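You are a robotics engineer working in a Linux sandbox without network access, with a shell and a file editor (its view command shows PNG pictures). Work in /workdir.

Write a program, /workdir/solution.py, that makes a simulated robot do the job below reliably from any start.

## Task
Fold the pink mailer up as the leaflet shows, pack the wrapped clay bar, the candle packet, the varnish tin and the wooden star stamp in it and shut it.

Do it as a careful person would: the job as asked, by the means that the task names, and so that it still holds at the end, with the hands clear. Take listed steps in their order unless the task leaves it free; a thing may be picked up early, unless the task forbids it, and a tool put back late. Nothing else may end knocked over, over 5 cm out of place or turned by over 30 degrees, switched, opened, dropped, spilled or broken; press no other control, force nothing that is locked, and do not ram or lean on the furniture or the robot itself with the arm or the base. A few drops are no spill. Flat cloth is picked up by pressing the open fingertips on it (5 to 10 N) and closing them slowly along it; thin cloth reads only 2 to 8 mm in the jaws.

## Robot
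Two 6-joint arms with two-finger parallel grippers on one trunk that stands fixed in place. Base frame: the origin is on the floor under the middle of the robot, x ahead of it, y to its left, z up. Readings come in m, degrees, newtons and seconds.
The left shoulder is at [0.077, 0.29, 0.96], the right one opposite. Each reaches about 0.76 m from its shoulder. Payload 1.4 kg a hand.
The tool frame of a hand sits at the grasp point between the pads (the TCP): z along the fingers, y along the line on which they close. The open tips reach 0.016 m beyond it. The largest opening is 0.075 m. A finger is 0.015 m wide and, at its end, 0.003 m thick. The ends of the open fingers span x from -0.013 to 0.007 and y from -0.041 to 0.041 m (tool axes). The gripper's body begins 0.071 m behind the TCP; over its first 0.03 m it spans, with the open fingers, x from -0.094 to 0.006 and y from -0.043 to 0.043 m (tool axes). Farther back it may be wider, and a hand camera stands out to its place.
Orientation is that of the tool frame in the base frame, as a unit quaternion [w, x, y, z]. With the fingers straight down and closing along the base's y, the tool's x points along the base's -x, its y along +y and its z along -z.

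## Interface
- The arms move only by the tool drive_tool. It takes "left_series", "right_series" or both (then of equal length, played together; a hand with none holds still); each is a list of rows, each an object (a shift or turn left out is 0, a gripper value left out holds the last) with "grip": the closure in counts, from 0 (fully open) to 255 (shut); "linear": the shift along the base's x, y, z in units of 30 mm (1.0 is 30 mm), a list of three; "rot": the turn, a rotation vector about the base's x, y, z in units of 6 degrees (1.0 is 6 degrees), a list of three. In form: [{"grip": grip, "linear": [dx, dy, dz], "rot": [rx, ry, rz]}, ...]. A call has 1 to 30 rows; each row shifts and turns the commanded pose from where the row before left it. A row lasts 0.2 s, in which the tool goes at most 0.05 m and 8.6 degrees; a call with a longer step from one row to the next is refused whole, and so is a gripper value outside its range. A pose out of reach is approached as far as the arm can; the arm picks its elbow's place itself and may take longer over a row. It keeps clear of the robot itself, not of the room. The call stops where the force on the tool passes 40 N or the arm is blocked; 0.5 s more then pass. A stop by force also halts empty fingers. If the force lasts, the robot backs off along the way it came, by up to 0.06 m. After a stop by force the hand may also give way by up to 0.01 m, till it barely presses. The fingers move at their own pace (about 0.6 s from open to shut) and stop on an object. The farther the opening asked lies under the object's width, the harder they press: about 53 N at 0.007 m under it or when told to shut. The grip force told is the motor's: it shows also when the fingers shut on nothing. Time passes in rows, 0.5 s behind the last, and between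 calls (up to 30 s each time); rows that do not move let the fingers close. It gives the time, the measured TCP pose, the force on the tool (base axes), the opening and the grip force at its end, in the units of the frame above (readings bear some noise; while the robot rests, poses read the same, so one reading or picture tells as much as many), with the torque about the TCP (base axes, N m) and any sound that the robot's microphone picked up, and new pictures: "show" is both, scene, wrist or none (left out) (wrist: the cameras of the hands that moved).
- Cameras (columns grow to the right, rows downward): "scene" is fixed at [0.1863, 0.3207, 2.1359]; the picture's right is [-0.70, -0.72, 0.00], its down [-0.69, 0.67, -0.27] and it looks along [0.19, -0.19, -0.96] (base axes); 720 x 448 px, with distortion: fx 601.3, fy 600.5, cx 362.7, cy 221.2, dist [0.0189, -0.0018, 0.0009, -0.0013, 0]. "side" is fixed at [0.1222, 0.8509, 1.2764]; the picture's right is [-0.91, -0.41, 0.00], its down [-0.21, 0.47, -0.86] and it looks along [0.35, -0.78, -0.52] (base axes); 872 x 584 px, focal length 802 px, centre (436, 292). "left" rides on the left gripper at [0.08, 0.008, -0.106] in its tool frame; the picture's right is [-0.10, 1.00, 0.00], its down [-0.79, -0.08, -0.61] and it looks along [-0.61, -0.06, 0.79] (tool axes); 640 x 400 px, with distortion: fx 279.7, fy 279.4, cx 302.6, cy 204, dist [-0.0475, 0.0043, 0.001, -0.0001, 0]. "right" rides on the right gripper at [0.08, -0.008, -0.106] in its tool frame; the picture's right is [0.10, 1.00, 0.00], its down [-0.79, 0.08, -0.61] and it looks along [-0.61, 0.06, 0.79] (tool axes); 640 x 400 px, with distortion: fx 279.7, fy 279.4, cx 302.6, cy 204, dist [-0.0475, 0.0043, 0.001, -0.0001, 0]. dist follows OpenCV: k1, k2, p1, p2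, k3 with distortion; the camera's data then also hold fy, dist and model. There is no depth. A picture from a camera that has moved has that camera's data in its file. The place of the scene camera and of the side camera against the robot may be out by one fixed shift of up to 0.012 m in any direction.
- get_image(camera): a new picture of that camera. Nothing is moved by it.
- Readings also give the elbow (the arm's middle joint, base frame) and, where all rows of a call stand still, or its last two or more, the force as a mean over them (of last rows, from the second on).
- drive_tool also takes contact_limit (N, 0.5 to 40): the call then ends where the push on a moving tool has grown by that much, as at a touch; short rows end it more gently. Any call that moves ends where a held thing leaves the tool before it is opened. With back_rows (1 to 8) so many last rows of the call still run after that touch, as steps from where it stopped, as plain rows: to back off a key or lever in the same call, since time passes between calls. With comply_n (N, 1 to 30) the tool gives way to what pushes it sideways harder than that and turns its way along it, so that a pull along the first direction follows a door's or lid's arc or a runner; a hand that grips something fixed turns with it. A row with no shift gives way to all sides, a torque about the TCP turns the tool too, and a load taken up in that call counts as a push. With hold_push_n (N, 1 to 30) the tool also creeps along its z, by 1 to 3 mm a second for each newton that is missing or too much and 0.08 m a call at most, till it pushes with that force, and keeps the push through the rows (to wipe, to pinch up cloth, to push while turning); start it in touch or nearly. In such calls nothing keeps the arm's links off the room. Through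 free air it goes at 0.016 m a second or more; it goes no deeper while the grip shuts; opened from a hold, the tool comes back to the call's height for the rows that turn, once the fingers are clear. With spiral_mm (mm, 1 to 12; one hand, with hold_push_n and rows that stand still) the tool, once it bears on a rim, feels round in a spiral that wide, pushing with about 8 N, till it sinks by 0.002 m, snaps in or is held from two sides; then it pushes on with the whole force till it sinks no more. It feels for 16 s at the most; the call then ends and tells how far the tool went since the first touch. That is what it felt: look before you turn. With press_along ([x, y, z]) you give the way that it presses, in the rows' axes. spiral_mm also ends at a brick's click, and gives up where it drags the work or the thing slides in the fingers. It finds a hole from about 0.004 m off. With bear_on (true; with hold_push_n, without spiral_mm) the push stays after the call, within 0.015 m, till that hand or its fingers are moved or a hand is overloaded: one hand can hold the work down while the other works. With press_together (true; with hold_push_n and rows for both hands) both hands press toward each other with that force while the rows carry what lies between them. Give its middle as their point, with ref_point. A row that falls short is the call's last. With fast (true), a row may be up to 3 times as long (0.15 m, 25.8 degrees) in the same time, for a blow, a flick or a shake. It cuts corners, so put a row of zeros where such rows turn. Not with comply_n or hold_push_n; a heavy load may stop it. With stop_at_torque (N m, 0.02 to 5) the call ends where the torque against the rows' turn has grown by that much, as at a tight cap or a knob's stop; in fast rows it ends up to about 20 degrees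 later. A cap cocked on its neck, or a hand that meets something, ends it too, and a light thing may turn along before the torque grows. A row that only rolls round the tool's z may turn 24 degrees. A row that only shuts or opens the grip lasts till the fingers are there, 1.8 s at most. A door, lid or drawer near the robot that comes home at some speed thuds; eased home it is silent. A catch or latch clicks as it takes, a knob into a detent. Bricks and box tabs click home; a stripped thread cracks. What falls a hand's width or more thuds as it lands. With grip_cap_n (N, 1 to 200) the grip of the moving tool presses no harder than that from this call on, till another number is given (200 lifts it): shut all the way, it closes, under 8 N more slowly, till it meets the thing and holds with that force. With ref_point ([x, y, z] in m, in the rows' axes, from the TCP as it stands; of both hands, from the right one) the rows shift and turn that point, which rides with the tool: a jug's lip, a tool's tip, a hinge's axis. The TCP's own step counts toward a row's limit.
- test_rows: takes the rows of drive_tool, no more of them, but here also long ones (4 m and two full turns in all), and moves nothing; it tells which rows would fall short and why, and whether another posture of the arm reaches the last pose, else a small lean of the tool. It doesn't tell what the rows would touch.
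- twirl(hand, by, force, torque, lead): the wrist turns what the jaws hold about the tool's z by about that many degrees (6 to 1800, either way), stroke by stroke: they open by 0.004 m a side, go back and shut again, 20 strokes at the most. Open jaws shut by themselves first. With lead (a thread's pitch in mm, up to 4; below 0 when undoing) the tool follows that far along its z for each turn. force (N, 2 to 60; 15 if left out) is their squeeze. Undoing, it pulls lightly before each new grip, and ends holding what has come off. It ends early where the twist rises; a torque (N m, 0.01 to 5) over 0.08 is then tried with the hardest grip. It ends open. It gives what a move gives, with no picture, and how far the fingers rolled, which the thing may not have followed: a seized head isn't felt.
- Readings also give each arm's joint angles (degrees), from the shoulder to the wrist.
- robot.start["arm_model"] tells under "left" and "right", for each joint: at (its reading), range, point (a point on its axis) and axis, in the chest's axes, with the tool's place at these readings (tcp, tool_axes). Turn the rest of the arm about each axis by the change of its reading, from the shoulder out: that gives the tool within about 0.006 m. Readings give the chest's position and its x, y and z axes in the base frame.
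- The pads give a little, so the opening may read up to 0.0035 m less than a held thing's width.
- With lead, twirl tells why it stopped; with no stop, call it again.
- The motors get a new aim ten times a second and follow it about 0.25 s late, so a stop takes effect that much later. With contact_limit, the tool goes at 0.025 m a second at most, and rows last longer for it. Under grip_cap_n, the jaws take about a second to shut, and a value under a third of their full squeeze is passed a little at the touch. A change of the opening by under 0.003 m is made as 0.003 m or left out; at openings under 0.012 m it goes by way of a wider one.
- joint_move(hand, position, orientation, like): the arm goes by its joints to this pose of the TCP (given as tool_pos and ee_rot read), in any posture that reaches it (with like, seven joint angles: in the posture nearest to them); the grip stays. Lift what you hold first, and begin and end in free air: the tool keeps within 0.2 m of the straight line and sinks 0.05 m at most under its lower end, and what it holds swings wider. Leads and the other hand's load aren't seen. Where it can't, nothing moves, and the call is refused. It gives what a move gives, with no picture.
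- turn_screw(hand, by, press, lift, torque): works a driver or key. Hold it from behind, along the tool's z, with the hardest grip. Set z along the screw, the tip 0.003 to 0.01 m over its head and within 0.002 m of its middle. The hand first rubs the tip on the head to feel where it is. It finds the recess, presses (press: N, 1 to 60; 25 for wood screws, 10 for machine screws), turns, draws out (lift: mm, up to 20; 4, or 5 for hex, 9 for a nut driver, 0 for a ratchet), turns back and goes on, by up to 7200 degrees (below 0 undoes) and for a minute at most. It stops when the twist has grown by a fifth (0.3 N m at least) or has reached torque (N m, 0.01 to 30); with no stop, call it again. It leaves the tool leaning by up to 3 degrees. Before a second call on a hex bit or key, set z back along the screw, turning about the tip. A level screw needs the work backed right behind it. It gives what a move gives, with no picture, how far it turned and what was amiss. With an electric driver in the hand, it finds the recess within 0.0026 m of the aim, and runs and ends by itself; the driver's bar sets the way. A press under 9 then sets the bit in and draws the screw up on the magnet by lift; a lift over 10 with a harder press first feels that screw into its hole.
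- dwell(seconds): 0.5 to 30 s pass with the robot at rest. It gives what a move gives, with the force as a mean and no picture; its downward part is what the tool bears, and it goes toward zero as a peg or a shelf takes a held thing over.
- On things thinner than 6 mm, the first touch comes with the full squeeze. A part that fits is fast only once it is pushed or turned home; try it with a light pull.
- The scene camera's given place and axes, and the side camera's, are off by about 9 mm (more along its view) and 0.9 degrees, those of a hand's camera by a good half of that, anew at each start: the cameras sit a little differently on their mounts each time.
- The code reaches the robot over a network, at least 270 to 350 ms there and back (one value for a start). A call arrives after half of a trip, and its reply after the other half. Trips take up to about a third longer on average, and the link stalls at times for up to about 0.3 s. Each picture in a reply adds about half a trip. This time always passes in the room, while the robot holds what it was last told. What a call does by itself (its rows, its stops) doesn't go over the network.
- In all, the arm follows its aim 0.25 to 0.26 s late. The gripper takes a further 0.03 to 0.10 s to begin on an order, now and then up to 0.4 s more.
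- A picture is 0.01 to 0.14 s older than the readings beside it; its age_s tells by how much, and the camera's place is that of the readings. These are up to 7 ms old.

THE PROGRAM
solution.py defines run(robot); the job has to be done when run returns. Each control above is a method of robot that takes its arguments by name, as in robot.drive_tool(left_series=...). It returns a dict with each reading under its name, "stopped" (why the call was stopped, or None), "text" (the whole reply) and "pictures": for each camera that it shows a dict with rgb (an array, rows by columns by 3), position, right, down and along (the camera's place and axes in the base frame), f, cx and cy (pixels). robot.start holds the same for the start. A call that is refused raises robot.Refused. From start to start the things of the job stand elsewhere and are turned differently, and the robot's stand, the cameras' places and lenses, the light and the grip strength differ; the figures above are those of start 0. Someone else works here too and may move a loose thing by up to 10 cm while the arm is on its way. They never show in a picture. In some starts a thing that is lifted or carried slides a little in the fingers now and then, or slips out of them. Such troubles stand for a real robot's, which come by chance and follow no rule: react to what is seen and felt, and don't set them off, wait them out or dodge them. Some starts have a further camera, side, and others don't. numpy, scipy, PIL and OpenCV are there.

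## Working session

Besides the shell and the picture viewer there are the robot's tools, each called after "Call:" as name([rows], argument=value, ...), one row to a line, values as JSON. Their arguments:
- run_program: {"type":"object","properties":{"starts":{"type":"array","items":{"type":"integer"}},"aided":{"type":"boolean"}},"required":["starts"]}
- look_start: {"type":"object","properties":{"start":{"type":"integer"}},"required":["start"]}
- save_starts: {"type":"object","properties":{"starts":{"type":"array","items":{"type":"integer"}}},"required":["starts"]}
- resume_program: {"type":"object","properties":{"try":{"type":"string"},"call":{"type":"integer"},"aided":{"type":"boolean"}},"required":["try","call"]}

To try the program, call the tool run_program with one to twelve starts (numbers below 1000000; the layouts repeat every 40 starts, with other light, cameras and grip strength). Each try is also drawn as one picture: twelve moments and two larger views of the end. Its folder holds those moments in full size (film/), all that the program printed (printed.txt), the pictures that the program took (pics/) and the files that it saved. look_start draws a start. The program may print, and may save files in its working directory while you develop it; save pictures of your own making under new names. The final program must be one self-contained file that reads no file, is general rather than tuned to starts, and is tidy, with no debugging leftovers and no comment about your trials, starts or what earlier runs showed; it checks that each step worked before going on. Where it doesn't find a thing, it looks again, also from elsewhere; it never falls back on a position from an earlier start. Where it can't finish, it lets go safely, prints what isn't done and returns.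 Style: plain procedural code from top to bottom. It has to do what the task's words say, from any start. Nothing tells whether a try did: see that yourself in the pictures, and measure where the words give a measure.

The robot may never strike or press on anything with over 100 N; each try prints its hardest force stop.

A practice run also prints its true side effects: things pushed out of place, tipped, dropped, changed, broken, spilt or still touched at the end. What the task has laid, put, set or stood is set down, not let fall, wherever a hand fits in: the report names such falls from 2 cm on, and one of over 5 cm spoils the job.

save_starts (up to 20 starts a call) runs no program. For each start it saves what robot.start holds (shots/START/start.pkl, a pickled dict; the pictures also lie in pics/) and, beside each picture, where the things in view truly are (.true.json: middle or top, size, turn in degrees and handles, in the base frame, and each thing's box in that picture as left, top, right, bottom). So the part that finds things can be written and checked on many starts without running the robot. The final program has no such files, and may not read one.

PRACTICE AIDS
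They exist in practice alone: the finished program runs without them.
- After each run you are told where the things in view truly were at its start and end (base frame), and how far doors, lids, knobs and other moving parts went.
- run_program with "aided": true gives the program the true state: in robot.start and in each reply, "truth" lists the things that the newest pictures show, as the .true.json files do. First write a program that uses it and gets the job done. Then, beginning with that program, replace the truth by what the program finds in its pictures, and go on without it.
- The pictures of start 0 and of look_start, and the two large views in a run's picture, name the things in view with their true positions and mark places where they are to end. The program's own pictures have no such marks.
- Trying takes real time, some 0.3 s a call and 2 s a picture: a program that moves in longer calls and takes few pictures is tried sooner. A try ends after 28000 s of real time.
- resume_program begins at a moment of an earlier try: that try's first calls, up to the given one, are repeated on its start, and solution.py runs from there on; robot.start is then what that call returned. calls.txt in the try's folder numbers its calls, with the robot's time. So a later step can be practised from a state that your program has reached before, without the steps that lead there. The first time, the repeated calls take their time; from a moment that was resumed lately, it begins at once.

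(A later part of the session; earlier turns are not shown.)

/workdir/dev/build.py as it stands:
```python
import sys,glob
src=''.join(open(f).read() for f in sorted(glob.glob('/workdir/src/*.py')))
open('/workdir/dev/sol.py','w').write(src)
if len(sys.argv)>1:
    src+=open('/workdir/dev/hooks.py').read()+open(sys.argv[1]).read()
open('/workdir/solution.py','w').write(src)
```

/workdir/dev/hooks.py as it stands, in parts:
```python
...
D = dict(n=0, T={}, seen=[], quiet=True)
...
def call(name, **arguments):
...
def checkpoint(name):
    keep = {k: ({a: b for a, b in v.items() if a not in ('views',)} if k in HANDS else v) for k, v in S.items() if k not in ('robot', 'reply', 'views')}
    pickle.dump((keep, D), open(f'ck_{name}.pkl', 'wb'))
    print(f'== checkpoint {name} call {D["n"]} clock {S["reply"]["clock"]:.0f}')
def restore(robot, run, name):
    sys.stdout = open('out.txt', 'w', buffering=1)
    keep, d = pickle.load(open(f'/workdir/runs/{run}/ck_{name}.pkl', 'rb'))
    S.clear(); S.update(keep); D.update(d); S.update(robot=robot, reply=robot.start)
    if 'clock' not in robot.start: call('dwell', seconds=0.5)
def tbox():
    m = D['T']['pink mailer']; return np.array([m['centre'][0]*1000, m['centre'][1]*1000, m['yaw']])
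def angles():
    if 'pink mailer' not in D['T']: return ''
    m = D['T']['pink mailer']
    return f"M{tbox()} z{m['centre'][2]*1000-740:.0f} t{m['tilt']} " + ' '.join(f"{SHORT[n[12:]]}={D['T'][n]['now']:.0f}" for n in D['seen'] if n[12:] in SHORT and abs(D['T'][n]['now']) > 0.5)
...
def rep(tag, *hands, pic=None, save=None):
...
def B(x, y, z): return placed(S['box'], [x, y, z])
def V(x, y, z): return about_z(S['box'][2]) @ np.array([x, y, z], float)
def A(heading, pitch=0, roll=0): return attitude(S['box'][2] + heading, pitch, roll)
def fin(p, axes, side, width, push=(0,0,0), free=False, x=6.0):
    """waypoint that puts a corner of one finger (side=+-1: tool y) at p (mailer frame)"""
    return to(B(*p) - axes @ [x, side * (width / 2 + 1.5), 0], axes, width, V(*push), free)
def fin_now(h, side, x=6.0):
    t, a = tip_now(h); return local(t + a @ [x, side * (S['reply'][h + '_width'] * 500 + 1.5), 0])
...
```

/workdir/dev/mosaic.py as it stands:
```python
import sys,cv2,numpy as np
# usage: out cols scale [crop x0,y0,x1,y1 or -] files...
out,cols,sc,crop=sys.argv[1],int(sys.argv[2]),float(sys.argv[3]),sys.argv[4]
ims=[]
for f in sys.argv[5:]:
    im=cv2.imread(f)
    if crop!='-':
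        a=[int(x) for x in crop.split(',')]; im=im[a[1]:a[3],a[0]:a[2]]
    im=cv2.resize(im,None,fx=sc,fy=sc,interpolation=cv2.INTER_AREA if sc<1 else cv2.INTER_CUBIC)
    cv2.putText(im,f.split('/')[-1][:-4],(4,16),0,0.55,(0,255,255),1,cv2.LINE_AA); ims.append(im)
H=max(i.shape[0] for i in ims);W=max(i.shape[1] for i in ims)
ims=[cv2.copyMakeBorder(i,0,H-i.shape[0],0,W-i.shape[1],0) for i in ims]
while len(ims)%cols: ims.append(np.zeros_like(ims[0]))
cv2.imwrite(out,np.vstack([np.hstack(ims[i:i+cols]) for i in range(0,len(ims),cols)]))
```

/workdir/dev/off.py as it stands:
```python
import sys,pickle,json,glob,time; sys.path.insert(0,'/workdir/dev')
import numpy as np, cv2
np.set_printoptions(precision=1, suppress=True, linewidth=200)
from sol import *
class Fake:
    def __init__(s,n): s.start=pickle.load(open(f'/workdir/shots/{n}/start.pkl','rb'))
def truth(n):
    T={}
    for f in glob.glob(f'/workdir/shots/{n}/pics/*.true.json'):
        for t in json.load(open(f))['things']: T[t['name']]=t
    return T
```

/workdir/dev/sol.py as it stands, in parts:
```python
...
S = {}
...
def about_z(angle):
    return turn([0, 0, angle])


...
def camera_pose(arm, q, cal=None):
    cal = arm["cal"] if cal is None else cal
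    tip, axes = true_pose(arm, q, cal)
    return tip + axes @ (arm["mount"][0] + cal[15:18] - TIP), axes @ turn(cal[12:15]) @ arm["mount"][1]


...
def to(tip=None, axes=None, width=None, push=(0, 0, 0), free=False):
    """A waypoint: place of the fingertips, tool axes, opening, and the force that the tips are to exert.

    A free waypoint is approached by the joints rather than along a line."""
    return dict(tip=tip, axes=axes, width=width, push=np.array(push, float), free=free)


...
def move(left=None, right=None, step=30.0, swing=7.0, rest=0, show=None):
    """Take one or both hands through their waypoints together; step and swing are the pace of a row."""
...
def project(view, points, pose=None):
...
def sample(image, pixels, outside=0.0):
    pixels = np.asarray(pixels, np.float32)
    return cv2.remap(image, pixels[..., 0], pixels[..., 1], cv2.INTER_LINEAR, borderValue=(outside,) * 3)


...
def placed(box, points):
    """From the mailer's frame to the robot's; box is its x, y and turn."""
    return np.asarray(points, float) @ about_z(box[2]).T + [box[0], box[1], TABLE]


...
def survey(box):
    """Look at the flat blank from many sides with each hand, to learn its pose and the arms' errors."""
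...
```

Call:
resume_program(try="009_start22", call=20, aided=true)

```text
start 22: the program ran to its end; ended at 120 s after 47 calls; force stops 0; side effects: kit box is still touched; kit box front is still touched; picture: runs/011_start22/film.png
truly, at the start (base frame, m): pink mailer middle [0.428, 0.029, 0.741], turned -97.0 degrees; wrapped clay bar middle [0.529, 0.364, 0.749], turned -45.0 degrees; pink mailer inside top [0.432, 0.029, 0.743], turned -97.0 degrees; candle packet middle [0.503, 0.287, 0.749], turned -161.0 degrees; varnish tin middle [0.566, -0.176, 0.749], turned 106.0 degrees; wooden star stamp middle [0.494, -0.242, 0.749], turned 118.0 degrees; pink mailer left front ear middle [0.358, 0.154, 0.741], turned to -0.0 degrees (shut 90.0, open 0.0); pink mailer left wall top middle [0.447, 0.184, 0.741], turned to 0.0 degrees (shut 90.0, open 0.0); pink mailer left outer wall middle [0.443, 0.151, 0.741], turned to -0.0 degrees (shut 90.0, open 0.0); pink mailer left inner wall middle [0.451, 0.216, 0.741], turned to 0.0 degrees (shut 90.0, open 0.0); pink mailer left back ear middle [0.526, 0.132, 0.741], turned to 0.0 degrees (shut 90.0, open 0.0); pink mailer front wall middle [0.343, 0.04, 0.741], turned to 0.0 degrees (shut 90.0, open 0.0); pink mailer back wall middle [0.513, 0.018, 0.741], turned to -0.0 degrees (shut 90.0, open 0.0); pink mailer left lid wing middle [0.611, 0.11, 0.741], turned to 0.0 degrees (shut 90.0, open 0.0); pink mailer right front ear middle [0.329, -0.074, 0.741], turned to -0.0 degrees (shut 90.0, open 0.0); pink mailer lid middle [0.597, 0.008, 0.741], turned to -0.0 degrees (shut 90.0, open 0.0)
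truly, at the end (base frame, m): pink mailer middle [0.434, 0.031, 0.741], turned -99.0 degrees; wrapped clay bar middle [0.529, 0.364, 0.749], turned -45.0 degrees; pink mailer inside top [0.438, 0.03, 0.743], turned -99.0 degrees; candle packet middle [0.503, 0.287, 0.749], turned -161.0 degrees; varnish tin middle [0.566, -0.176, 0.749], turned 106.0 degrees; wooden star stamp middle [0.494, -0.242, 0.749], turned 118.0 degrees; pink mailer front wall middle [0.35, 0.045, 0.742], turned to 0.0 degrees (shut 90.0, open 0.0); pink mailer back wall middle [0.52, 0.017, 0.741], turned to 0.0 degrees (shut 90.0, open 0.0); pink mailer left front ear middle [0.369, 0.158, 0.742], turned to 0.0 degrees (shut 90.0, open 0.0); pink mailer right outer wall middle [0.415, -0.09, 0.742], turned to 0.1 degrees (shut 90.0, open 0.0); pink mailer right back ear middle [0.5, -0.096, 0.742], turned to 0.0 degrees (shut 90.0, open 0.0); pink mailer right front ear middle [0.333, -0.069, 0.742], turned to 0.0 degrees (shut 90.0, open 0.0); pink mailer right wall top middle [0.41, -0.123, 0.742], turned to -0.0 degrees (shut 90.0, open 0.0); pink mailer left outer wall middle [0.454, 0.152, 0.742], turned to 0.0 degrees (shut 90.0, open 0.0); pink mailer left back ear middle [0.536, 0.131, 0.742], turned to 0.1 degrees (shut 90.0, open 0.0); pink mailer right inner wall middle [0.404, -0.155, 0.742], turned to -0.0 degrees (shut 90.0, open 0.0)
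truly, parts that move: pink mailer left front ear turns from 90 (shut) to 0 (open) degrees: -0 at the start, -0 to -0 on the way, 0 at the end; pink mailer left wall top turns from 90 (shut) to 0 (open) degrees: 0 at the start, 0 to 0 on the way, -0 at the end; pink mailer left outer wall turns from 90 (shut) to 0 (open) degrees: -0 at the start, -0 to -0 on the way, 0 at the end; pink mailer left inner wall turns from 90 (shut) to 0 (open) degrees: 0 at the start, 0 to 0 on the way, 0 at the end; pink mailer left back ear turns from 90 (shut) to 0 (open) degrees: 0 at the start, 0 to 0.1 on the way, 0.1 at the end; pink mailer front wall turns from 90 (shut) to 0 (open) degrees: 0 at the start, 0 to 0.1 on the way, 0 at the end; pink mailer back wall turns from 90 (shut) to 0 (open) degrees: -0 at the start, -0 to -0 on the way, 0 at the end; pink mailer left lid wing turns from 90 (shut) to 0 (open) degrees: 0 at the start, 0 to 0 on the way, 0 at the end
```

```bash
cd /workdir; cat runs/011*/out.txt
```

```text
== checkpoint hold call 22 clock 74
[25] down [ -45.8 -123.2    1. ] |l [-40.3 -99.3  12.5] e[-1.1 -4.   0.8] F[ 0.4  2.5 -3.6] w50 | 
[27] push [ -44.8 -113.7    1.7] |l [-38.7 -89.9  13.5] e[0.4 2.4 1.9] F[ 0.4  6.3 -6.7] w50 | M[428.  29. -97.] z1 t0 
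[29] up1 [ -45.1 -113.     2.2] |l [-39.1 -89.2  14.1] e[0.  3.  2.5] F[ 0.6  5.8 -4. ] w50 | M[428.  29. -97.] z1 t0 
[31] up3 [ -45.2 -112.5    2.5] |l [-39.1 -88.8  14.4] e[-0.   3.5  2.8] F[ 0.6  5.9 -2.2] w50 | M[428.  29. -97.] z1 t0 
[33] up5 [ -42.5 -108.2    4.1] |l [-36.5 -84.6  16.4] e[2.7 7.6 4.8] F[0.3 4.6 0.7] w50 | M[432.  30. -99.] z1 t0 
[35] up6 [ -41.2 -105.1    5.7] |l [-35.2 -81.7  18.3] e[ 3.9 10.6  6.6] F[0.4 4.8 0.8] w50 | M[433.  30. -99.] z1 t0 
   ! 36 drive_tool left hand out of reach, approached as far as the arm can: row 7 (row 7: the arm would meet the other arm; short by 0.004 m and 4.0 degrees) the left forearm leant on something, up to 7 N
   ! 37 drive_tool left hand out of reach, approached as far as the arm can: row 1 (row 1: the arm would meet the other arm; short by 0.011 m and 3.0 degrees) the left forearm leant on something, up to 5 N
   ! 38 drive_tool left hand out of reach, approached as far as the arm can: row 1 (row 1: the arm would meet the other arm; short by 0.01 m and 1.0 degrees) the left forearm leant on something, up to 5 N
[38] down [ -41.6 -117.1   23.5] |l [-35.4 -90.7  25.1] e[0. 0. 0.] F[ -1.2   2.5 -16.9] w50 | 
   ! 39 drive_tool left hand out of reach, approached as far as the arm can: row 1 (row 1: the arm would meet the other arm; short by 0.006 m and 1.0 degrees) the right forearm leant on something, up to 5 N
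[40] push [ -41.6 -117.1   23.5] |l [-35.4 -90.7  25.1] e[0. 0. 0.] F[ -2.    6.2 -16.6] w50 | M[433.  30. -99.] z1 t0 
   ! 41 drive_tool left hand out of reach, approached as far as the arm can: row 1 (row 1: the arm would meet the other arm; short by 0.007 m and 1.0 degrees) the right forearm leant on something, up to 5 N
[42] up1 [ -41.8 -117.2   23.2] |l [-35.6 -90.9  24.8] e[0. 0. 0.] F[ -2.    6.1 -14.4] w50 | M[433.  30. -99.] z1 t0 
   ! 43 drive_tool left hand out of reach, approached as far as the arm can: row 1 (row 1: the arm would meet the other arm; short by 0.006 m and 1.0 degrees) the right forearm leant on something, up to 5 N
[44] up3 [ -41.6 -117.2   23.6] |l [-35.4 -90.9  25.2] e[0. 0. 0.] F[ -2.1   6.2 -13.3] w50 | M[433.  30. -99.] z1 t0 
   ! 45 drive_tool left hand out of reach, approached as far as the arm can: row 1 (row 1: the arm would meet the other arm; short by 0.007 m and 1.0 degrees) the right forearm leant on something, up to 6 N
[46] up5 [ -41.7 -117.2   23.6] |l [-35.4 -90.9  25.2] e[0. 0. 0.] F[ -1.9   6.3 -11.3] w50 | M[433.  30. -99.] z1 t0 
   ! 47 drive_tool left hand out of reach, approached as far as the arm can: row 1 (row 1: the arm would meet the other arm; short by 0.006 m and 0.0 degrees) the right forearm leant on something, up to 6 N
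[48] up6 [ -41.7 -117.2   23.6] |l [-35.4 -90.9  25.2] e[0. 0. 0.] F[ -1.8   6.4 -10.4] w50 | M[433.  30. -99.] z1 t0 
   ! 49 drive_tool left hand out of reach, approached as far as the arm can: row 1 (row 1: the arm would meet the other arm; short by 0.006 m and 0.0 degrees) the right forearm leant on something, up to 6 N
[50] up7 [ -41.7 -117.4   23.6] |l [-35.4 -91.   25.2] e[0. 0. 0.] F[-1.9  6.3 -9.4] w50 | M[433.  30. -99.] z1 t0 
   ! 51 drive_tool left hand out of reach, approached as far as the arm can: row 1 (row 1: the arm would meet the other arm; short by 0.006 m and 0.0 degrees) the right forearm leant on something, up to 6 N
[52] up8 [ -41.7 -117.4   23.6] |l [-35.4 -91.   25.2] e[0. 0. 0.] F[-1.8  6.4 -8.5] w50 | M[433.  30. -99.] z1 t0 
   ! 53 drive_tool left hand out of reach, approached as far as the arm can: row 1 (row 1: the arm would meet the other arm; short by 0.006 m and 0.0 degrees) the right forearm leant on something, up to 6 N
[54] up9 [ -41.7 -117.5   23.6] |l [-35.5 -91.1  25.2] e[0. 0. 0.] F[-1.9  6.3 -7.5] w50 | M[433.  30. -99.] z1 t0 
   ! 55 drive_tool left hand out of reach, approached as far as the arm can: row 1 (row 1: the arm would meet the other arm; short by 0.006 m and 0.0 degrees) the right forearm leant on something, up to 6 N
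[56] up10 [ -41.3 -116.9   23.9] |l [-35.  -90.6  25.5] e[0. 0. 0.] F[-1.9  6.3 -6.8] w50 | M[433.  30. -99.] z1 t0 
   ! 57 drive_tool left hand out of reach, approached as far as the arm can: row 1 (row 1: the arm would meet the other arm; short by 0.006 m and 0.0 degrees) the right forearm leant on something, up to 6 N
[58] up11 [ -41.3 -116.9   23.9] |l [-35.1 -90.6  25.5] e[0. 0. 0.] F[-1.9  6.2 -5.7] w50 | M[433.  30. -99.] z1 t0 
   ! 59 drive_tool the right forearm leant on something, up to 6 N
[61] down [ -51.6 -118.5    2. ] |l [ -44.9 -100.4   20.9] e[-5.8  0.3  1.9] F[ 1.1  0.7 -1.5] w50 | 
[63] push [ -50.7 -114.3    2.5] |l [-43.9 -96.2  21.5] e[-4.8  1.5  2.5] F[ 1.9  8.4 -6.8] w50 | M[433.  31. -99.] z1 t0 
[65] up1 [ -47.7 -110.     3.2] |l [-41.2 -92.1  22.5] e[-2.1  5.6  3.4] F[ 1.5  4.3 -1.8] w50 | M[433.  31. -99.] z1 t0 
[67] up3 [ -42.4 -105.2    4.1] |l [-36.4 -87.3  23.7] e[ 2.7 10.4  4.7] F[0.7 0.1 3.5] w50 | M[434.  31. -99.] z1 t0 
```

```bash
cd /workdir/dev; export OMP_NUM_THREADS=1; cat > t9.py <<'EOF'
from off import *
keep,d=pickle.load(open('/workdir/runs/009_start22/ck_cal.pkl','rb')); S.update(keep)
W=pickle.load(open('/workdir/runs/009_start22/views.pkl','rb'))
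ims=[]
for h,k in (('left',6),('right',6)):
    v=W[h][k]; v['pose']=camera_pose(S[h],v['q'])
    xs,ys=np.arange(-300,300,1.),np.arange(330,-270,-1.)
    g=np.stack(np.meshgrid(xs,ys,[0.]),-1)[:,:,0]
    im=sample(v['rgb'],project(v,placed(S['box'],g)))[:,:,::-1].copy()
    for a in range(0,600,50): cv2.line(im,(a,0),(a,8),(0,255,255)); cv2.line(im,(0,a+30),(8,a+30),(0,255,255))
    ims.append(im)
a=cv2.imread('/workdir/runs/011_start22/k0u6_left.png')[150:270,195:315]
ims.append(cv2.resize(a,(600,600),interpolation=cv2.INTER_CUBIC))
cv2.imwrite('/workdir/tmp/a.png',cv2.resize(np.hstack(ims),None,fx=.75,fy=.75))
EOF
python3 t9.py
```

```text
(no output)
```

View /workdir/tmp/a.png

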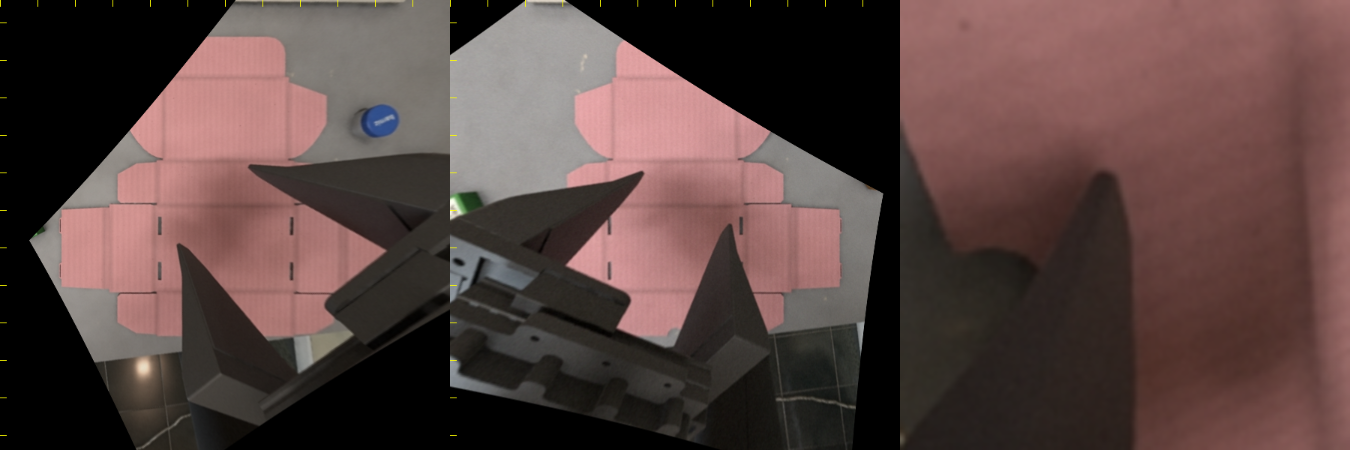

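```bash
cd /workdir/dev; export OMP_NUM_THREADS=1; cat > t9.py <<'EOF'
from off import *
keep,d=pickle.load(open('/workdir/runs/009_start13/ck_cal.pkl','rb')); S.update(keep)
W=pickle.load(open('/workdir/runs/009_start13/views.pkl','rb'))
ims=[]
for h,k in (('left',-1),('right',-1)):
    v=W[h][k]; v['pose']=camera_pose(S[h],v['q'])
    xs,ys=np.arange(-300,300,1.),np.arange(330,-270,-1.)
    g=np.stack(np.meshgrid(xs,ys,[0.]),-1)[:,:,0]
    im=sample(v['rgb'],project(v,placed(S['box'],g)))[:,:,::-1].copy()
    for a in range(0,600,50): cv2.line(im,(a,0),(a,8),(0,255,255)); cv2.line(im,(0,a+30),(8,a+30),(0,255,255))
    ims.append(im)
a=cv2.imread('/workdir/shots/13/pics/000_scene.png')
ims.append(cv2.resize(a,(964,600),interpolation=cv2.INTER_CUBIC))
cv2.imwrite('/workdir/tmp/a.png',cv2.resize(np.hstack(ims),None,fx=.65,fy=.65))
EOF
python3 t9.py
```

```text
(no output)
```

View /workdir/tmp/a.png

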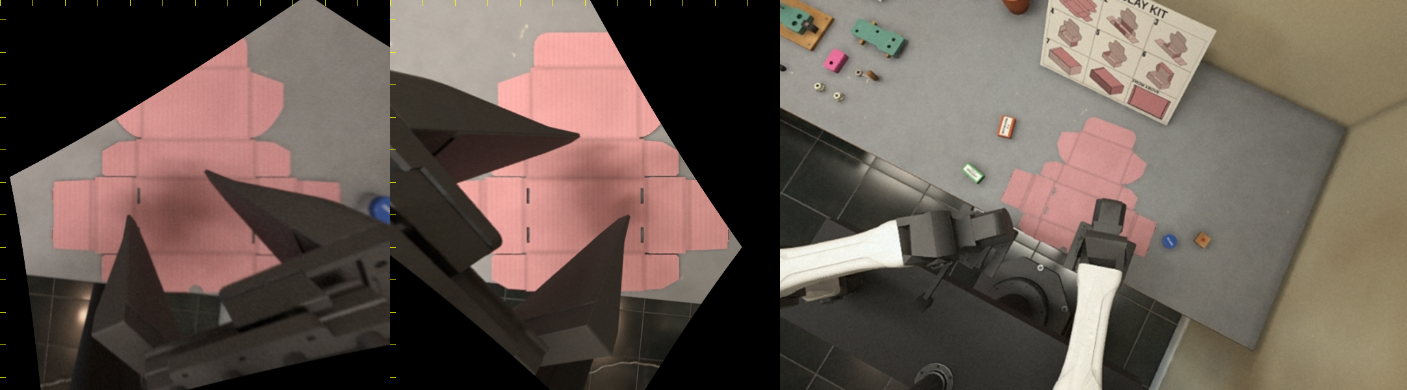

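```bash
cd /workdir; cat >> dev/hooks.py <<'EOF'
def tsync(cam='scene'):
    """dev only: follow the true mailer pose"""
    if 'gauge' not in D: D['gauge'] = (S['box'].copy(), tbox()); return
    call('get_image', camera=cam)
    b0, t0 = D['gauge']; t = tbox(); da = b0[2] - t0[2]
    S['box'] = np.r_[b0[:2] + about_z(da)[:2, :2] @ (t[:2] - t0[:2]), t[2] + da]
EOF
cat > dev/e2.py <<'EOF'
def run(robot):
    restore(robot,'009_start13','cal'); tsync()
    RR=A(180,40); RL=A(0,15,45); w=60
    move(right=to(B(15,15,50),RR,50,free=True),step=45,swing=8)
    move(right=[to(B(15,15,8)),to(B(15,15,4),push=V(0,0,-7))],step=15,rest=1)
    move(right=to(B(15,-30,4),push=V(0,-2,-7)),step=6,rest=1); rep('drag','right',pic='side')
    move(right=to(push=V(0,0,-12)))
    tsync('side')
    move(left=fin((-45,-130,40),RL,-1,w,free=True),step=45,swing=8)
    move(left=[fin((-45,-130,-18),RL,-1,w),fin((-45,-103,-18),RL,-1,w)],step=10,rest=1)
    rep(f"under {fin_now('left',-1)}",'left','right',pic='side',save='u')
    checkpoint('under')
    for y,z in ((-103,-12),(-103,-6),(-103,0),(-102,6),(-100,14),(-92,28),(-75,42),(-55,45),(-35,40),(-20,30),(-40,40),(-60,45),(-80,40),(-100,30)):
        move(left=fin((-45,y,z),RL,-1,w),step=4,rest=1); rep(f"{y,z} {fin_now('left',-1)}",'left',pic='side',save=f'a{y}_{z}')
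    checkpoint('up')
    call('dwell',seconds=10); rep('wait',pic='side')
EOF
python3 dev/build.py dev/e2.py
```

```text
(no output)
```

Call:
resume_program(try="009_start13", call=19, aided=true)

```text
start 13: the program ran to its end; ended at 129 s after 39 calls; force stops 0; side effects: kit box is still touched; picture: runs/012_start13/film.png
truly, at the start (base frame, m): pink mailer middle [0.466, -0.103, 0.741], turned -84.0 degrees; wrapped clay bar middle [0.591, 0.197, 0.749], turned 14.0 degrees; pink mailer inside top [0.47, -0.103, 0.743], turned -84.0 degrees; candle packet middle [0.428, 0.214, 0.749], turned 76.0 degrees; varnish tin middle [0.506, -0.365, 0.749], turned 58.0 degrees; wooden star stamp middle [0.551, -0.446, 0.749], turned -12.0 degrees; pink mailer right front ear middle [0.393, -0.226, 0.741], turned to -0.0 degrees (shut 90.0, open 0.0); pink mailer front wall middle [0.381, -0.112, 0.741], turned to 0.0 degrees (shut 90.0, open 0.0); pink mailer right outer wall middle [0.478, -0.225, 0.741], turned to -0.0 degrees (shut 90.0, open 0.0); pink mailer right wall top middle [0.482, -0.258, 0.741], turned to 0.0 degrees (shut 90.0, open 0.0); pink mailer right inner wall middle [0.485, -0.29, 0.741], turned to 0.0 degrees (shut 90.0, open 0.0); pink mailer left front ear middle [0.37, 0.003, 0.741], turned to -0.0 degrees (shut 90.0, open 0.0); pink mailer right back ear middle [0.562, -0.209, 0.741], turned to 0.0 degrees (shut 90.0, open 0.0); pink mailer left wall top middle [0.45, 0.052, 0.741], turned to 0.0 degrees (shut 90.0, open 0.0); pink mailer left outer wall middle [0.454, 0.019, 0.741], turned to -0.0 degrees (shut 90.0, open 0.0); pink mailer left inner wall middle [0.447, 0.084, 0.741], turned to 0.0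 degrees (shut 90.0, open 0.0)
truly, at the end (base frame, m): pink mailer middle [0.474, -0.119, 0.741], turned -104.0 degrees; wrapped clay bar middle [0.591, 0.197, 0.749], turned 14.0 degrees; pink mailer inside top [0.478, -0.12, 0.743], turned -104.0 degrees; candle packet middle [0.428, 0.214, 0.749], turned 76.0 degrees; varnish tin middle [0.506, -0.365, 0.749], turned 58.0 degrees; wooden star stamp middle [0.551, -0.446, 0.749], turned -12.0 degrees; pink mailer front wall middle [0.391, -0.099, 0.745], turned to 6.7 degrees (shut 90.0, open 0.0); pink mailer back wall middle [0.558, -0.14, 0.742], turned to -0.0 degrees (shut 90.0, open 0.0); pink mailer right outer wall middle [0.445, -0.239, 0.742], turned to 0.3 degrees (shut 90.0, open 0.0); pink mailer left front ear middle [0.419, 0.012, 0.745], turned to -0.0 degrees (shut 90.0, open 0.0); pink mailer right front ear middle [0.365, -0.211, 0.745], turned to 0.0 degrees (shut 90.0, open 0.0); pink mailer right back ear middle [0.529, -0.251, 0.742], turned to 0.0 degrees (shut 90.0, open 0.0); pink mailer right wall top middle [0.437, -0.271, 0.742], turned to -0.0 degrees (shut 90.0, open 0.0); pink mailer left outer wall middle [0.503, 0.0, 0.742], turned to 0.0 degrees (shut 90.0, open 0.0); pink mailer left back ear middle [0.583, -0.028, 0.742], turned to 0.0 degrees (shut 90.0, open 0.0); pink mailer right inner wall middle [0.43, -0.302, 0.742], turned to -0.0 degrees (shut 90.0, open 0.0)
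truly, parts that move: pink mailer right front ear turns from 90 (shut) to 0 (open) degrees: -0 at the start, -0 to -0 on the way, 0 at the end; pink mailer front wall turns from 90 (shut) to 0 (open) degrees: 0 at the start, 0 to 21.7 on the way, 6.7 at the end; pink mailer right outer wall turns from 90 (shut) to 0 (open) degrees: -0 at the start, -0 to 0.6 on the way, 0.3 at the end; pink mailer right wall top turns from 90 (shut) to 0 (open) degrees: 0 at the start, 0 to 0 on the way, -0 at the end; pink mailer right inner wall turns from 90 (shut) to 0 (open) degrees: 0 at the start, 0 to 0 on the way, -0 at the end; pink mailer left front ear turns from 90 (shut) to 0 (open) degrees: -0 at the start, -0 to -0 on the way, -0 at the end; pink mailer right back ear turns from 90 (shut) to 0 (open) degrees: 0 at the start, 0 to 0 on the way, 0 at the end; pink mailer left wall top turns from 90 (shut) to 0 (open) degrees: 0 at the start, 0 to 0 on the way, 0 at the end
```

```bash
cd /workdir; cat runs/012*/out.txt
```

```text
[23] drag |r [ 16.9 -26.3   6.4] e[1.9 3.8 2.4] F[-2.  -1.9 -9.5] w50 | M[ 442. -107.  -84.] z1 t0 
[28] under [ -44.5 -104.9  -18.1] |l [-38.6 -83.8   5.3] e[ 0.7 -1.9 -0. ] F[ 1.2  2.4 -2.5] w60 |r [16.4 -1.3  5.1] e[2.9 4.6 1.2] F[ -1.6  -0.1 -13.1] w50 | M[ 442. -107.  -84.] z1 t0 
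== checkpoint under call 28 clock 82
[30] (-103, -12) [ -43.4 -103.9  -11. ] |l [-37.5 -82.8  12.3] e[ 1.8 -1.   1. ] F[-0.   1.  -1.6] w60 | M[ 442. -107.  -84.] z1 t0 
[32] (-103, -6) [ -42.7 -104.5   -6.2] |l [-36.7 -83.4  17. ] e[ 2.6 -1.5 -0.2] F[-0.4  0.7 -1.1] w60 | M[ 442. -107.  -84.] z1 t0 F=1
[34] (-103, 0) [ -43.1 -105.5   -2.9] |l [-37.  -84.2  20.3] e[ 2.3 -2.3 -3. ] F[-0.6  0.4 -0.5] w60 | M[ 442. -107.  -84.] z1 t0 F=4
[36] (-102, 6) [ -43.4 -106.6    0.6] |l [-37.1 -85.1  23.5] e[ 2.2 -4.2 -5.7] F[-0.6  0.7  0. ] w60 | M[ 442. -107.  -84.] z1 t0 F=5
[38] (-100, 14) [ -44.6 -108.6    4.5] |l [-38.  -86.8  27.2] e[  1.3  -7.9 -10.1] F[-0.6  1.6  0.1] w60 | M[ 442. -107.  -84.] z1 t0 F=7
[40] (-92, 28) [ -46.1 -108.7   10.8] |l [-39.3 -86.3  33. ] e[ -0.  -15.4 -18.3] F[-0.8  2.8  0.9] w60 | M[ 442. -107.  -84.] z1 t0 F=12
[42] (-75, 42) [-54.1 -99.   16.2] |l [-46.4 -75.9  37.5] e[ -7.1 -22.  -27.8] F[0.2 4.1 1.5] w60 | M[ 447. -106.  -88.] z2 t0 F=17
[44] (-55, 45) [-60.8 -85.   16.8] |l [-52.3 -61.7  37.5] e[-13.  -27.8 -30.8] F[ 1.2  6.  -0.6] w60 | M[ 456. -108.  -93.] z1 t0 F=19 RO=1
[46] (-35, 40) [-62.3 -67.4  11.9] |l [-53.4 -44.1  32.3] e[-14.1 -30.2 -31. ] F[ 2.7  7.9 -2.1] w60 | M[ 466. -113.  -99.] z1 t0 F=19
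[48] (-20, 30) [-63.6 -53.4   4. ] |l [-54.4 -30.1  24.4] e[-15.1 -31.2 -28.9] F[ 3.3  8.8 -3.4] w60 | M[ 474. -119. -104.] z1 t0 F=15
[50] (-40, 40) [-62.5 -55.4  14.3] |l [-54.6 -32.5  35.5] e[-15.3 -13.6 -27.8] F[ 0.1 -0.8  6. ] w60 | M[ 475. -119. -104.] z1 t0 F=22
[52] (-60, 45) [-50.2 -60.3  44.7] |l [-44.2 -38.9  67.8] e[-4.9 -0.  -0.5] F[-0.4 -1.9  2.8] w60 | M[ 474. -119. -104.] z1 t0 F=7
[54] (-80, 40) [-46.5 -79.5  39.5] |l [-40.8 -58.2  62.7] e[-1.5  0.7 -0.6] F[-0.1 -1.3  2.6] w60 | M[ 474. -119. -104.] z1 t0 F=7
[56] (-100, 30) [-47.1 -99.   28.8] |l [-41.3 -77.8  52.2] e[-2.   1.  -1.1] F[-0.1 -1.1  1.3] w60 | M[ 474. -119. -104.] z1 t0 F=7
== checkpoint up call 56 clock 117
[58] wait | M[ 474. -119. -104.] z1 t0 F=7
```

```bash
cd /workdir; cat > dev/e2.py <<'EOF'
def run(robot):
    restore(robot,'009_start13','cal'); tsync()
    RR=A(180,30); w=50
    move(right=to(B(-20,0,50),RR,70,free=True),step=45,swing=8)
    move(right=[to(B(-20,0,8)),to(B(-20,0,4),push=V(0,0,-14))],step=15,rest=1)
    checkpoint('hold')
    tests=[('pad0',A(90,3,0),1,6,0),('padover',A(90,3,10),1,6,0),('pad-10',A(90,3,-10),1,6,0),('heel',A(0,5,0),0,-8,0),('pad-25',A(90,3,-25),1,6,0)]
    for k,(name,RL,side,x,_) in enumerate(tests):
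        ww=w if side else 0
        go=lambda p,push=(0,0,0),**k: move(left=fin(p,RL,side,ww,push,x=x,free=k.pop('free',False)),**k)
        now=lambda: fin_now('left',side,x)
        go((-224,0,40),free=True); go((-224,0,10),step=10)
        go((-224,0,0),(0,0,-1),step=5,rest=1); rep(f"{name} down {now()}",'left')
        go((-218,0,0),(2.5,0,-1),step=2,rest=1,show='wrist'); rep(f"push {now()} {angles()}",'left')
        for z in (4,8,14):
            go((-218,0,z),(2.5,0,0),step=1.5,show='wrist'); rep(f"up{z} {now()} {angles()}",'left')
            cv2.imwrite(f'k{k}_{z}.png',S['reply']['pictures']['left']['rgb'][:,:,::-1])
        go((-240,0,40))
        tsync('side')
EOF
python3 dev/build.py dev/e2.py
```

```text
(no output)
```

Call:
resume_program(try="009_start13", call=19, aided=true)

```text
start 13: the program ran to its end; ended at 149 s after 47 calls; force stops 0; side effects: kit box is still touched; picture: runs/013_start13/film.png
truly, at the start (base frame, m): pink mailer middle [0.466, -0.103, 0.741], turned -84.0 degrees; wrapped clay bar middle [0.591, 0.197, 0.749], turned 14.0 degrees; pink mailer inside top [0.47, -0.103, 0.743], turned -84.0 degrees; candle packet middle [0.428, 0.214, 0.749], turned 76.0 degrees; varnish tin middle [0.506, -0.365, 0.749], turned 58.0 degrees; wooden star stamp middle [0.551, -0.446, 0.749], turned -12.0 degrees; pink mailer right front ear middle [0.393, -0.226, 0.741], turned to -0.0 degrees (shut 90.0, open 0.0); pink mailer front wall middle [0.381, -0.112, 0.741], turned to 0.0 degrees (shut 90.0, open 0.0); pink mailer right outer wall middle [0.478, -0.225, 0.741], turned to -0.0 degrees (shut 90.0, open 0.0); pink mailer right wall top middle [0.482, -0.258, 0.741], turned to 0.0 degrees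 (shut 90.0, open 0.0); pink mailer right inner wall middle [0.485, -0.29, 0.741], turned to 0.0 degrees (shut 90.0, open 0.0); pink mailer left front ear middle [0.37, 0.003, 0.741], turned to -0.0 degrees (shut 90.0, open 0.0); pink mailer right back ear middle [0.562, -0.209, 0.741], turned to 0.0 degrees (shut 90.0, open 0.0); pink mailer left wall top middle [0.45, 0.052, 0.741], turned to 0.0 degrees (shut 90.0, open 0.0); pink mailer left outer wall middle [0.454, 0.019, 0.741], turned to -0.0 degrees (shut 90.0, open 0.0); pink mailer left inner wall middle [0.447, 0.084, 0.741], turned to 0.0 degrees (shut 90.0, open 0.0)
truly, at the end (base frame, m): pink mailer middle [0.467, -0.103, 0.741], turned -84.0 degrees; wrapped clay bar middle [0.591, 0.197, 0.749], turned 14.0 degrees; pink mailer inside top [0.47, -0.102, 0.743], turned -84.0 degrees; candle packet middle [0.428, 0.214, 0.749], turned 76.0 degrees; varnish tin middle [0.506, -0.365, 0.749], turned 58.0 degrees; wooden star stamp middle [0.551, -0.446, 0.749], turned -12.0 degrees; pink mailer left inner wall middle [0.448, 0.084, 0.742], turned to 0.9 degrees (shut 90.0, open 0.0); pink mailer front wall middle [0.381, -0.111, 0.741], turned to -0.0 degrees (shut 90.0, open 0.0); pink mailer left wall top middle [0.451, 0.052, 0.742], turned to 0.7 degrees (shut 90.0, open 0.0); pink mailer back wall middle [0.552, -0.094, 0.741], turned to 0.0 degrees (shut 90.0, open 0.0); pink mailer left outer wall middle [0.454, 0.02, 0.741], turned to 0.0 degrees (shut 90.0, open 0.0); pink mailer left front ear middle [0.371, 0.003, 0.742], turned to 0.0 degrees (shut 90.0, open 0.0); pink mailer right outer wall middle [0.479, -0.225, 0.742], turned to 0.0 degrees (shut 90.0, open 0.0); pink mailer left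 back ear middle [0.539, 0.02, 0.742], turned to 0.0 degrees (shut 90.0, open 0.0); pink mailer right front ear middle [0.394, -0.225, 0.742], turned to 0.0 degrees (shut 90.0, open 0.0); pink mailer right back ear middle [0.562, -0.209, 0.742], turned to 0.0 degrees (shut 90.0, open 0.0)
truly, parts that move: pink mailer right front ear turns from 90 (shut) to 0 (open) degrees: -0 at the start, -0 to -0 on the way, 0 at the end; pink mailer front wall turns from 90 (shut) to 0 (open) degrees: 0 at the start, 0 to 0 on the way, -0 at the end; pink mailer right outer wall turns from 90 (shut) to 0 (open) degrees: -0 at the start, -0 to -0 on the way, 0 at the end; pink mailer right wall top turns from 90 (shut) to 0 (open) degrees: 0 at the start, 0 to 0 on the way, -0 at the end; pink mailer right inner wall turns from 90 (shut) to 0 (open) degrees: 0 at the start, 0 to 0 on the way, 0 at the end; pink mailer left front ear turns from 90 (shut) to 0 (open) degrees: -0 at the start, -0 to -0 on the way, 0 at the end; pink mailer right back ear turns from 90 (shut) to 0 (open) degrees: 0 at the start, 0 to 0 on the way, 0 at the end; pink mailer left wall top turns from 90 (shut) to 0 (open) degrees: 0 at the start, -0.2 to 2.4 on the way, 0.7 at the end
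```

```bash
cd /workdir; cat runs/013*/out.txt
```

```text
== checkpoint hold call 21 clock 70
[24] pad0 down [-224.2   -0.7    1.8] |l [-197.7    5.3    2. ] e[-0.1 -0.6  1.7] F[-0.2 -0.1 -5.1] w50 | 
[25] push [-216.6   -0.5    2.7] M[ 466. -103.  -84.] z1 t0  |l [-190.2    5.5    3.1] e[ 1.4 -0.3  2.8] F[ 2.2 -0.3 -2.8] w50 | 
[26] up4 [-209.7    2.     4.8] M[ 466. -103.  -84.] z1 t0  |l [-183.2    8.     5.7] e[8.3 2.1 1.4] F[1.3 0.1 2.7] w50 | 
[27] up8 [-208.9    3.2    7.4] M[ 466. -103.  -84.] z1 t0  |l [-182.5    9.3    8.5] e[9.1 3.4 0.2] F[ 1.1 -0.2  3.2] w50 | 
[28] up14 [-207.4    5.    13.6] M[ 466. -103.  -84.] z1 t0  |l [-180.9   11.1   14.8] e[10.6  5.2  0.5] F[ 0.8 -0.4  3.8] w50 | 
[33] padover down [-223.7    0.1   11.2] |l [-197.6    6.1    6.9] e[ 0.3  0.2 11.2] F[-0.3 -0.4 -9.9] w50 | 
[34] push [-219.9   -0.5   11.1] M[ 466. -103.  -84.] z1 t0  |l [-193.9    5.4    6.8] e[-1.9 -0.5 11.2] F[ 3.2 -0.4 -4.1] w50 | 
[35] up4 [-208.3    3.    11.1] M[ 466. -103.  -84.] z1 t0  |l [-182.1    9.     7.6] e[9.8 3.1 7.9] F[1.4 0.4 1.8] w50 | 
[36] up8 [-206.4    4.9   10.8] M[ 466. -103.  -84.] z1 t0  |l [-180.1   11.1    7.6] e[11.8  5.2  3.9] F[1.2 0.  3.3] w50 | 
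[37] up14 [-206.8    4.4   11.8] M[ 466. -103.  -84.] z1 t0  |l [-180.5   10.5    8.6] e[11.4  4.6 -1.1] F[ 1.2 -0.   4.8] w50 | 
[42] pad-10 down [-223.5   -1.8   -0.9] |l [-197.5    4.1    4. ] e[ 0.6 -1.8 -0.9] F[-0.1  0.6 -1.9] w50 | 
[43] push [-216.8   -1.5   -0.5] M[ 466. -103.  -84.] z1 t0  |l [-190.8    4.6    4.6] e[ 1.2 -1.3 -0.3] F[ 3.  -0.5 -2.9] w50 | 
[44] up4 [-216.4   -1.2    3.4] M[ 466. -103.  -84.] z1 t0 LO=1 |l [-190.3    4.9    8.5] e[ 1.7 -1.  -0.4] F[ 3.  -0.2  0.3] w50 | 
[45] up8 [-216.4   -1.1    8. ] M[ 466. -103.  -84.] z1 t0 LI=1 LT=1 LO=3 |l [-190.3    4.9   13.1] e[ 1.7 -1.   0.2] F[ 3.  -0.2  0.3] w50 | 
[46] up14 [-215.9   -1.3   13.3] M[ 466. -103.  -84.] z1 t0 LI=2 LT=2 LO=4 |l [-189.9    4.8   18.5] e[ 2.2 -1.1 -0.4] F[ 2.8 -0.4  0.6] w50 | 
[51] heel down [-226.7    0.4    0.2] |l [-234.7    0.4   -0.4] e[-2.6  0.5  0.3] F[ 0.4  0.  -3.6] w0 | 
[52] push [-217.8    0.6    0.4] M[ 466. -103.  -84.] z1 t0 LI=1 LT=1 |l [-225.8    0.6   -0.2] e[0.2 0.7 0.5] F[ 2.4 -0.3 -0.1] w0 | 
[53] up4 [-214.4    1.6    2.3] M[ 466. -103.  -84.] z1 t0 LI=1 LT=1 |l [-222.4    1.6    1.5] e[ 3.7  1.7 -1.7] F[ 2.  -0.2  5.5] w0 | 
[54] up8 [-210.5    3.1    8.9] M[ 466. -103.  -84.] z1 t0 LI=1 LT=1 |l [-218.4    3.1    8. ] e[7.6 3.2 0.8] F[ 1.5 -0.1  4.5] w0 | 
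[55] up14 [-207.9    5.8   14.6] M[ 466. -103.  -84.] z1 t0 LI=1 LT=1 |l [-215.8    5.8   13.7] e[10.2  6.   0.4] F[ 1.  -0.6  5. ] w0 | 
[60] pad-25 down [-223.8   -1.4   -0.8] |l [-199.7    4.7   10.7] e[ 0.4 -1.2 -0.8] F[ 0.2  0.9 -0.6] w50 | 
[61] push [-216.7    0.5   -0.7] M[ 466. -103.  -84.] z1 t0 LI=1 LT=1 |l [-192.5    6.5   11. ] e[ 1.7  0.7 -0.4] F[ 3.3  0.5 -2.6] w51 | 
[62] up4 [-216.4    0.8    2.5] M[ 466. -103.  -84.] z1 t0 LI=1 LT=1 LO=2 |l [-192.3    6.9   14.2] e[ 1.8  1.  -1.3] F[ 2.6 -0.3  0.1] w51 | 
[63] up8 [-216.3    1.     6. ] M[ 466. -103.  -84.] z1 t0 LI=1 LT=1 LO=3 |l [-192.2    7.    17.7] e[ 2.   1.2 -1.8] F[ 2.6 -0.3  0.2] w51 | 
[64] up14 [-215.6    0.8   12.5] M[ 466. -103.  -84.] z1 t0 LI=2 LT=2 LO=5 |l [-191.6    6.8   24.2] e[ 2.6  1.  -1.2] F[ 2.3 -0.3  0.4] w51 | 
```

```bash
cd /workdir
cat > dev/e2.py <<'EOF'
def run(robot):
    restore(robot,'012_start13','under')
    RL=A(0,15,45); w=60
    move(right=to(push=V(0,-2,-25)))
    def at(a,f,out=0):
        n=np.array([np.sin(np.radians(a)),np.cos(np.radians(a))]); r=np.array([-n[1],n[0]])
        p=np.array([-56.5,1.5])+(r*58.7-n*1.5+np.array([1,-1])*9 if a<45 else r*46-n*3)-n*out
        return fin((-45,p[0],p[1]),RL,-1,w,(0,*(f*n)))
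    last=0
    for top in (30,60,90,120):
        seq=[at(a,1.5) for a in range(last+10,top+1,10)]
        move(left=seq,step=5,rest=1,show='wrist'); rep(f"to {top} {fin_now('left',-1)} {angles()}",'left','right',pic='side',save=f'a{top}')
        last=max(0,top-50)
        move(left=[at(a,0,2) for a in range(top-10,last-1,-10)],step=8,rest=1); rep(f"back {last} {fin_now('left',-1)}",'left',pic='side')
    checkpoint('up')
    move(left=fin((-45,-130,40),RL,-1,w)); rep('away',pic='side')
    call('dwell',seconds=10); rep('wait',pic='side')
EOF
python3 dev/build.py dev/e2.py
```

```text
(no output)
```

Call:
resume_program(try="012_start13", call=28, aided=true)

```text
start 13: the program ran to its end; ended at 130 s after 21 calls; force stops 0; side effects: kit box is still touched; picture: runs/014_start13/film.png
truly, at the start (base frame, m): pink mailer middle [0.466, -0.103, 0.741], turned -84.0 degrees; wrapped clay bar middle [0.591, 0.197, 0.749], turned 14.0 degrees; pink mailer inside top [0.47, -0.103, 0.743], turned -84.0 degrees; candle packet middle [0.428, 0.214, 0.749], turned 76.0 degrees; varnish tin middle [0.506, -0.365, 0.749], turned 58.0 degrees; wooden star stamp middle [0.551, -0.446, 0.749], turned -12.0 degrees; pink mailer right front ear middle [0.393, -0.226, 0.741], turned to -0.0 degrees (shut 90.0, open 0.0); pink mailer front wall middle [0.381, -0.112, 0.741], turned to 0.0 degrees (shut 90.0, open 0.0); pink mailer right outer wall middle [0.478, -0.225, 0.741], turned to -0.0 degrees (shut 90.0, open 0.0); pink mailer right wall top middle [0.482, -0.258, 0.741], turned to 0.0 degrees (shut 90.0, open 0.0); pink mailer right inner wall middle [0.485, -0.29, 0.741], turned to 0.0 degrees (shut 90.0, open 0.0); pink mailer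 left front ear middle [0.37, 0.003, 0.741], turned to -0.0 degrees (shut 90.0, open 0.0); pink mailer right back ear middle [0.562, -0.209, 0.741], turned to 0.0 degrees (shut 90.0, open 0.0); pink mailer left wall top middle [0.45, 0.052, 0.741], turned to 0.0 degrees (shut 90.0, open 0.0); pink mailer left outer wall middle [0.454, 0.019, 0.741], turned to -0.0 degrees (shut 90.0, open 0.0); pink mailer left inner wall middle [0.447, 0.084, 0.741], turned to 0.0 degrees (shut 90.0, open 0.0)
truly, at the end (base frame, m): pink mailer middle [0.442, -0.107, 0.741], turned -85.0 degrees; wrapped clay bar middle [0.591, 0.197, 0.749], turned 14.0 degrees; pink mailer inside top [0.446, -0.107, 0.743], turned -85.0 degrees; candle packet middle [0.428, 0.214, 0.749], turned 76.0 degrees; varnish tin middle [0.506, -0.365, 0.749], turned 58.0 degrees; wooden star stamp middle [0.551, -0.446, 0.749], turned -12.0 degrees; pink mailer front wall middle [0.359, -0.115, 0.754], turned to 26.2 degrees (shut 90.0, open 0.0); pink mailer back wall middle [0.527, -0.099, 0.742], turned to 0.0 degrees (shut 90.0, open 0.0); pink mailer left front ear middle [0.349, -0.001, 0.754], turned to -0.0 degrees (shut 90.0, open 0.0); pink mailer right outer wall middle [0.453, -0.23, 0.742], turned to 0.2 degrees (shut 90.0, open 0.0); pink mailer right front ear middle [0.371, -0.229, 0.754], turned to 0.0 degrees (shut 90.0, open 0.0); pink mailer right back ear middle [0.537, -0.214, 0.742], turned to 0.0 degrees (shut 90.0, open 0.0); pink mailer right wall top middle [0.456, -0.263, 0.742], turned to -0.0 degrees (shut 90.0, open 0.0); pink mailer left outer wall middle [0.43, 0.015, 0.742], turned to 0.0 degrees (shut 90.0, open 0.0); pink mailer right inner wall middle [0.459, -0.295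, 0.742], turned to -0.0 degrees (shut 90.0, open 0.0); pink mailer left back ear middle [0.515, 0.015, 0.742], turned to 0.0 degrees (shut 90.0, open 0.0)
truly, parts that move: pink mailer right front ear turns from 90 (shut) to 0 (open) degrees: -0 at the start, -0 to -0 on the way, 0 at the end; pink mailer front wall turns from 90 (shut) to 0 (open) degrees: 0 at the start, 0 to 50.8 on the way, 26.2 at the end; pink mailer right outer wall turns from 90 (shut) to 0 (open) degrees: -0 at the start, -0 to 0.2 on the way, 0.2 at the end; pink mailer right wall top turns from 90 (shut) to 0 (open) degrees: 0 at the start, 0 to 0 on the way, -0 at the end; pink mailer right inner wall turns from 90 (shut) to 0 (open) degrees: 0 at the start, 0 to 0 on the way, -0 at the end; pink mailer left front ear turns from 90 (shut) to 0 (open) degrees: -0 at the start, -0 to -0 on the way, -0 at the end; pink mailer right back ear turns from 90 (shut) to 0 (open) degrees: 0 at the start, 0 to 0 on the way, 0 at the end; pink mailer left wall top turns from 90 (shut) to 0 (open) degrees: 0 at the start, 0 to 0 on the way, 0 at the end
```

```bash
cd /workdir; cat runs/014*/out.txt;  cd runs/014*; python3 ../../dev/mosaic.py ../../tmp/a.png 2 0.7 - a60_side.png a120_side.png
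```

```text
[31] to 30 [ -44.9 -107.7   10.4] M[ 442. -107.  -84.] z1 t0 F=12 |l [-38.6 -85.8  33.3] e[  0.7  -7.9 -10.6] F[-0.7  2.3  1.4] w60 |r [17.6 -6.4  0.4] e[ 4.  -0.3 -3.5] F[ -1.2  -2.3 -25.2] w50 | M[ 442. -107.  -84.] z1 t0 F=12
[33] back 0 [ -48.5 -108.3  -13.8] |l [-42.4 -87.    9.3] e[-3.1 -1.9 -3. ] F[0.4 0.1 1. ] w60 | M[ 442. -107.  -84.] z1 t0 F=1
[35] to 60 [ -47.4 -102.8   21.4] M[ 442. -107.  -84.] z1 t0 F=24 |l [-40.3 -80.2  43.4] e[ -1.  -19.3 -19.7] F[-0.4  5.6  0.5] w60 |r [17.6 -6.5  0.2] e[ 4.  -0.4 -3.7] F[ -1.   -2.3 -24.7] w50 | M[ 442. -107.  -84.] z1 t0 F=24
[37] back 10 [ -46.9 -106.8   -2.1] |l [-41.  -85.5  21.1] e[-1.7 -0.7 -1.4] F[ 0.1 -0.5  1.4] w60 | M[ 442. -107.  -84.] z1 t0 F=10
[39] to 90 [-47.5 -81.1  30.3] M[ 442. -107.  -84.] z1 t0 F=49 |l [-40.4 -58.5  52.3] e[ -1.1 -20.1 -18.5] F[ 0.3  6.7 -1.7] w60 |r [17.7 -7.   0. ] e[ 4.2 -0.9 -3.9] F[ -0.9  -2.4 -24.3] w50 | M[ 442. -107.  -84.] z1 t0 F=49
[41] back 40 [-48.5 -97.9  21.8] |l [-42.4 -76.1  44.6] e[-3.1 -2.5 -6.2] F[ 0.2 -0.9  3.1] w60 | M[ 442. -107.  -85.] z1 t0 F=32
[43] to 120 [-47.6 -69.4  19.1] M[ 442. -107.  -85.] z1 t0 F=51 |l [-39.8 -46.1  40.1] e[ -0.5 -31.1 -26. ] F[ 1.1  9.3 -2.6] w60 |r [17.8 -7.2 -0.3] e[ 4.2 -1.1 -4.2] F[ -0.8  -2.3 -24.2] w50 | M[ 442. -107.  -85.] z1 t0 F=51
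[45] back 70 [-51.8 -85.7  27.8] |l [-45.2 -63.4  49.9] e[ -5.9  -7.6 -16.4] F[ 0.  -0.7  5.3] w60 | M[ 442. -107.  -85.] z1 t0 F=44
== checkpoint up call 45 clock 116
[47] away | M[ 442. -107.  -85.] z1 t0 F=26
[49] wait | M[ 442. -107.  -85.] z1 t0 F=26
```

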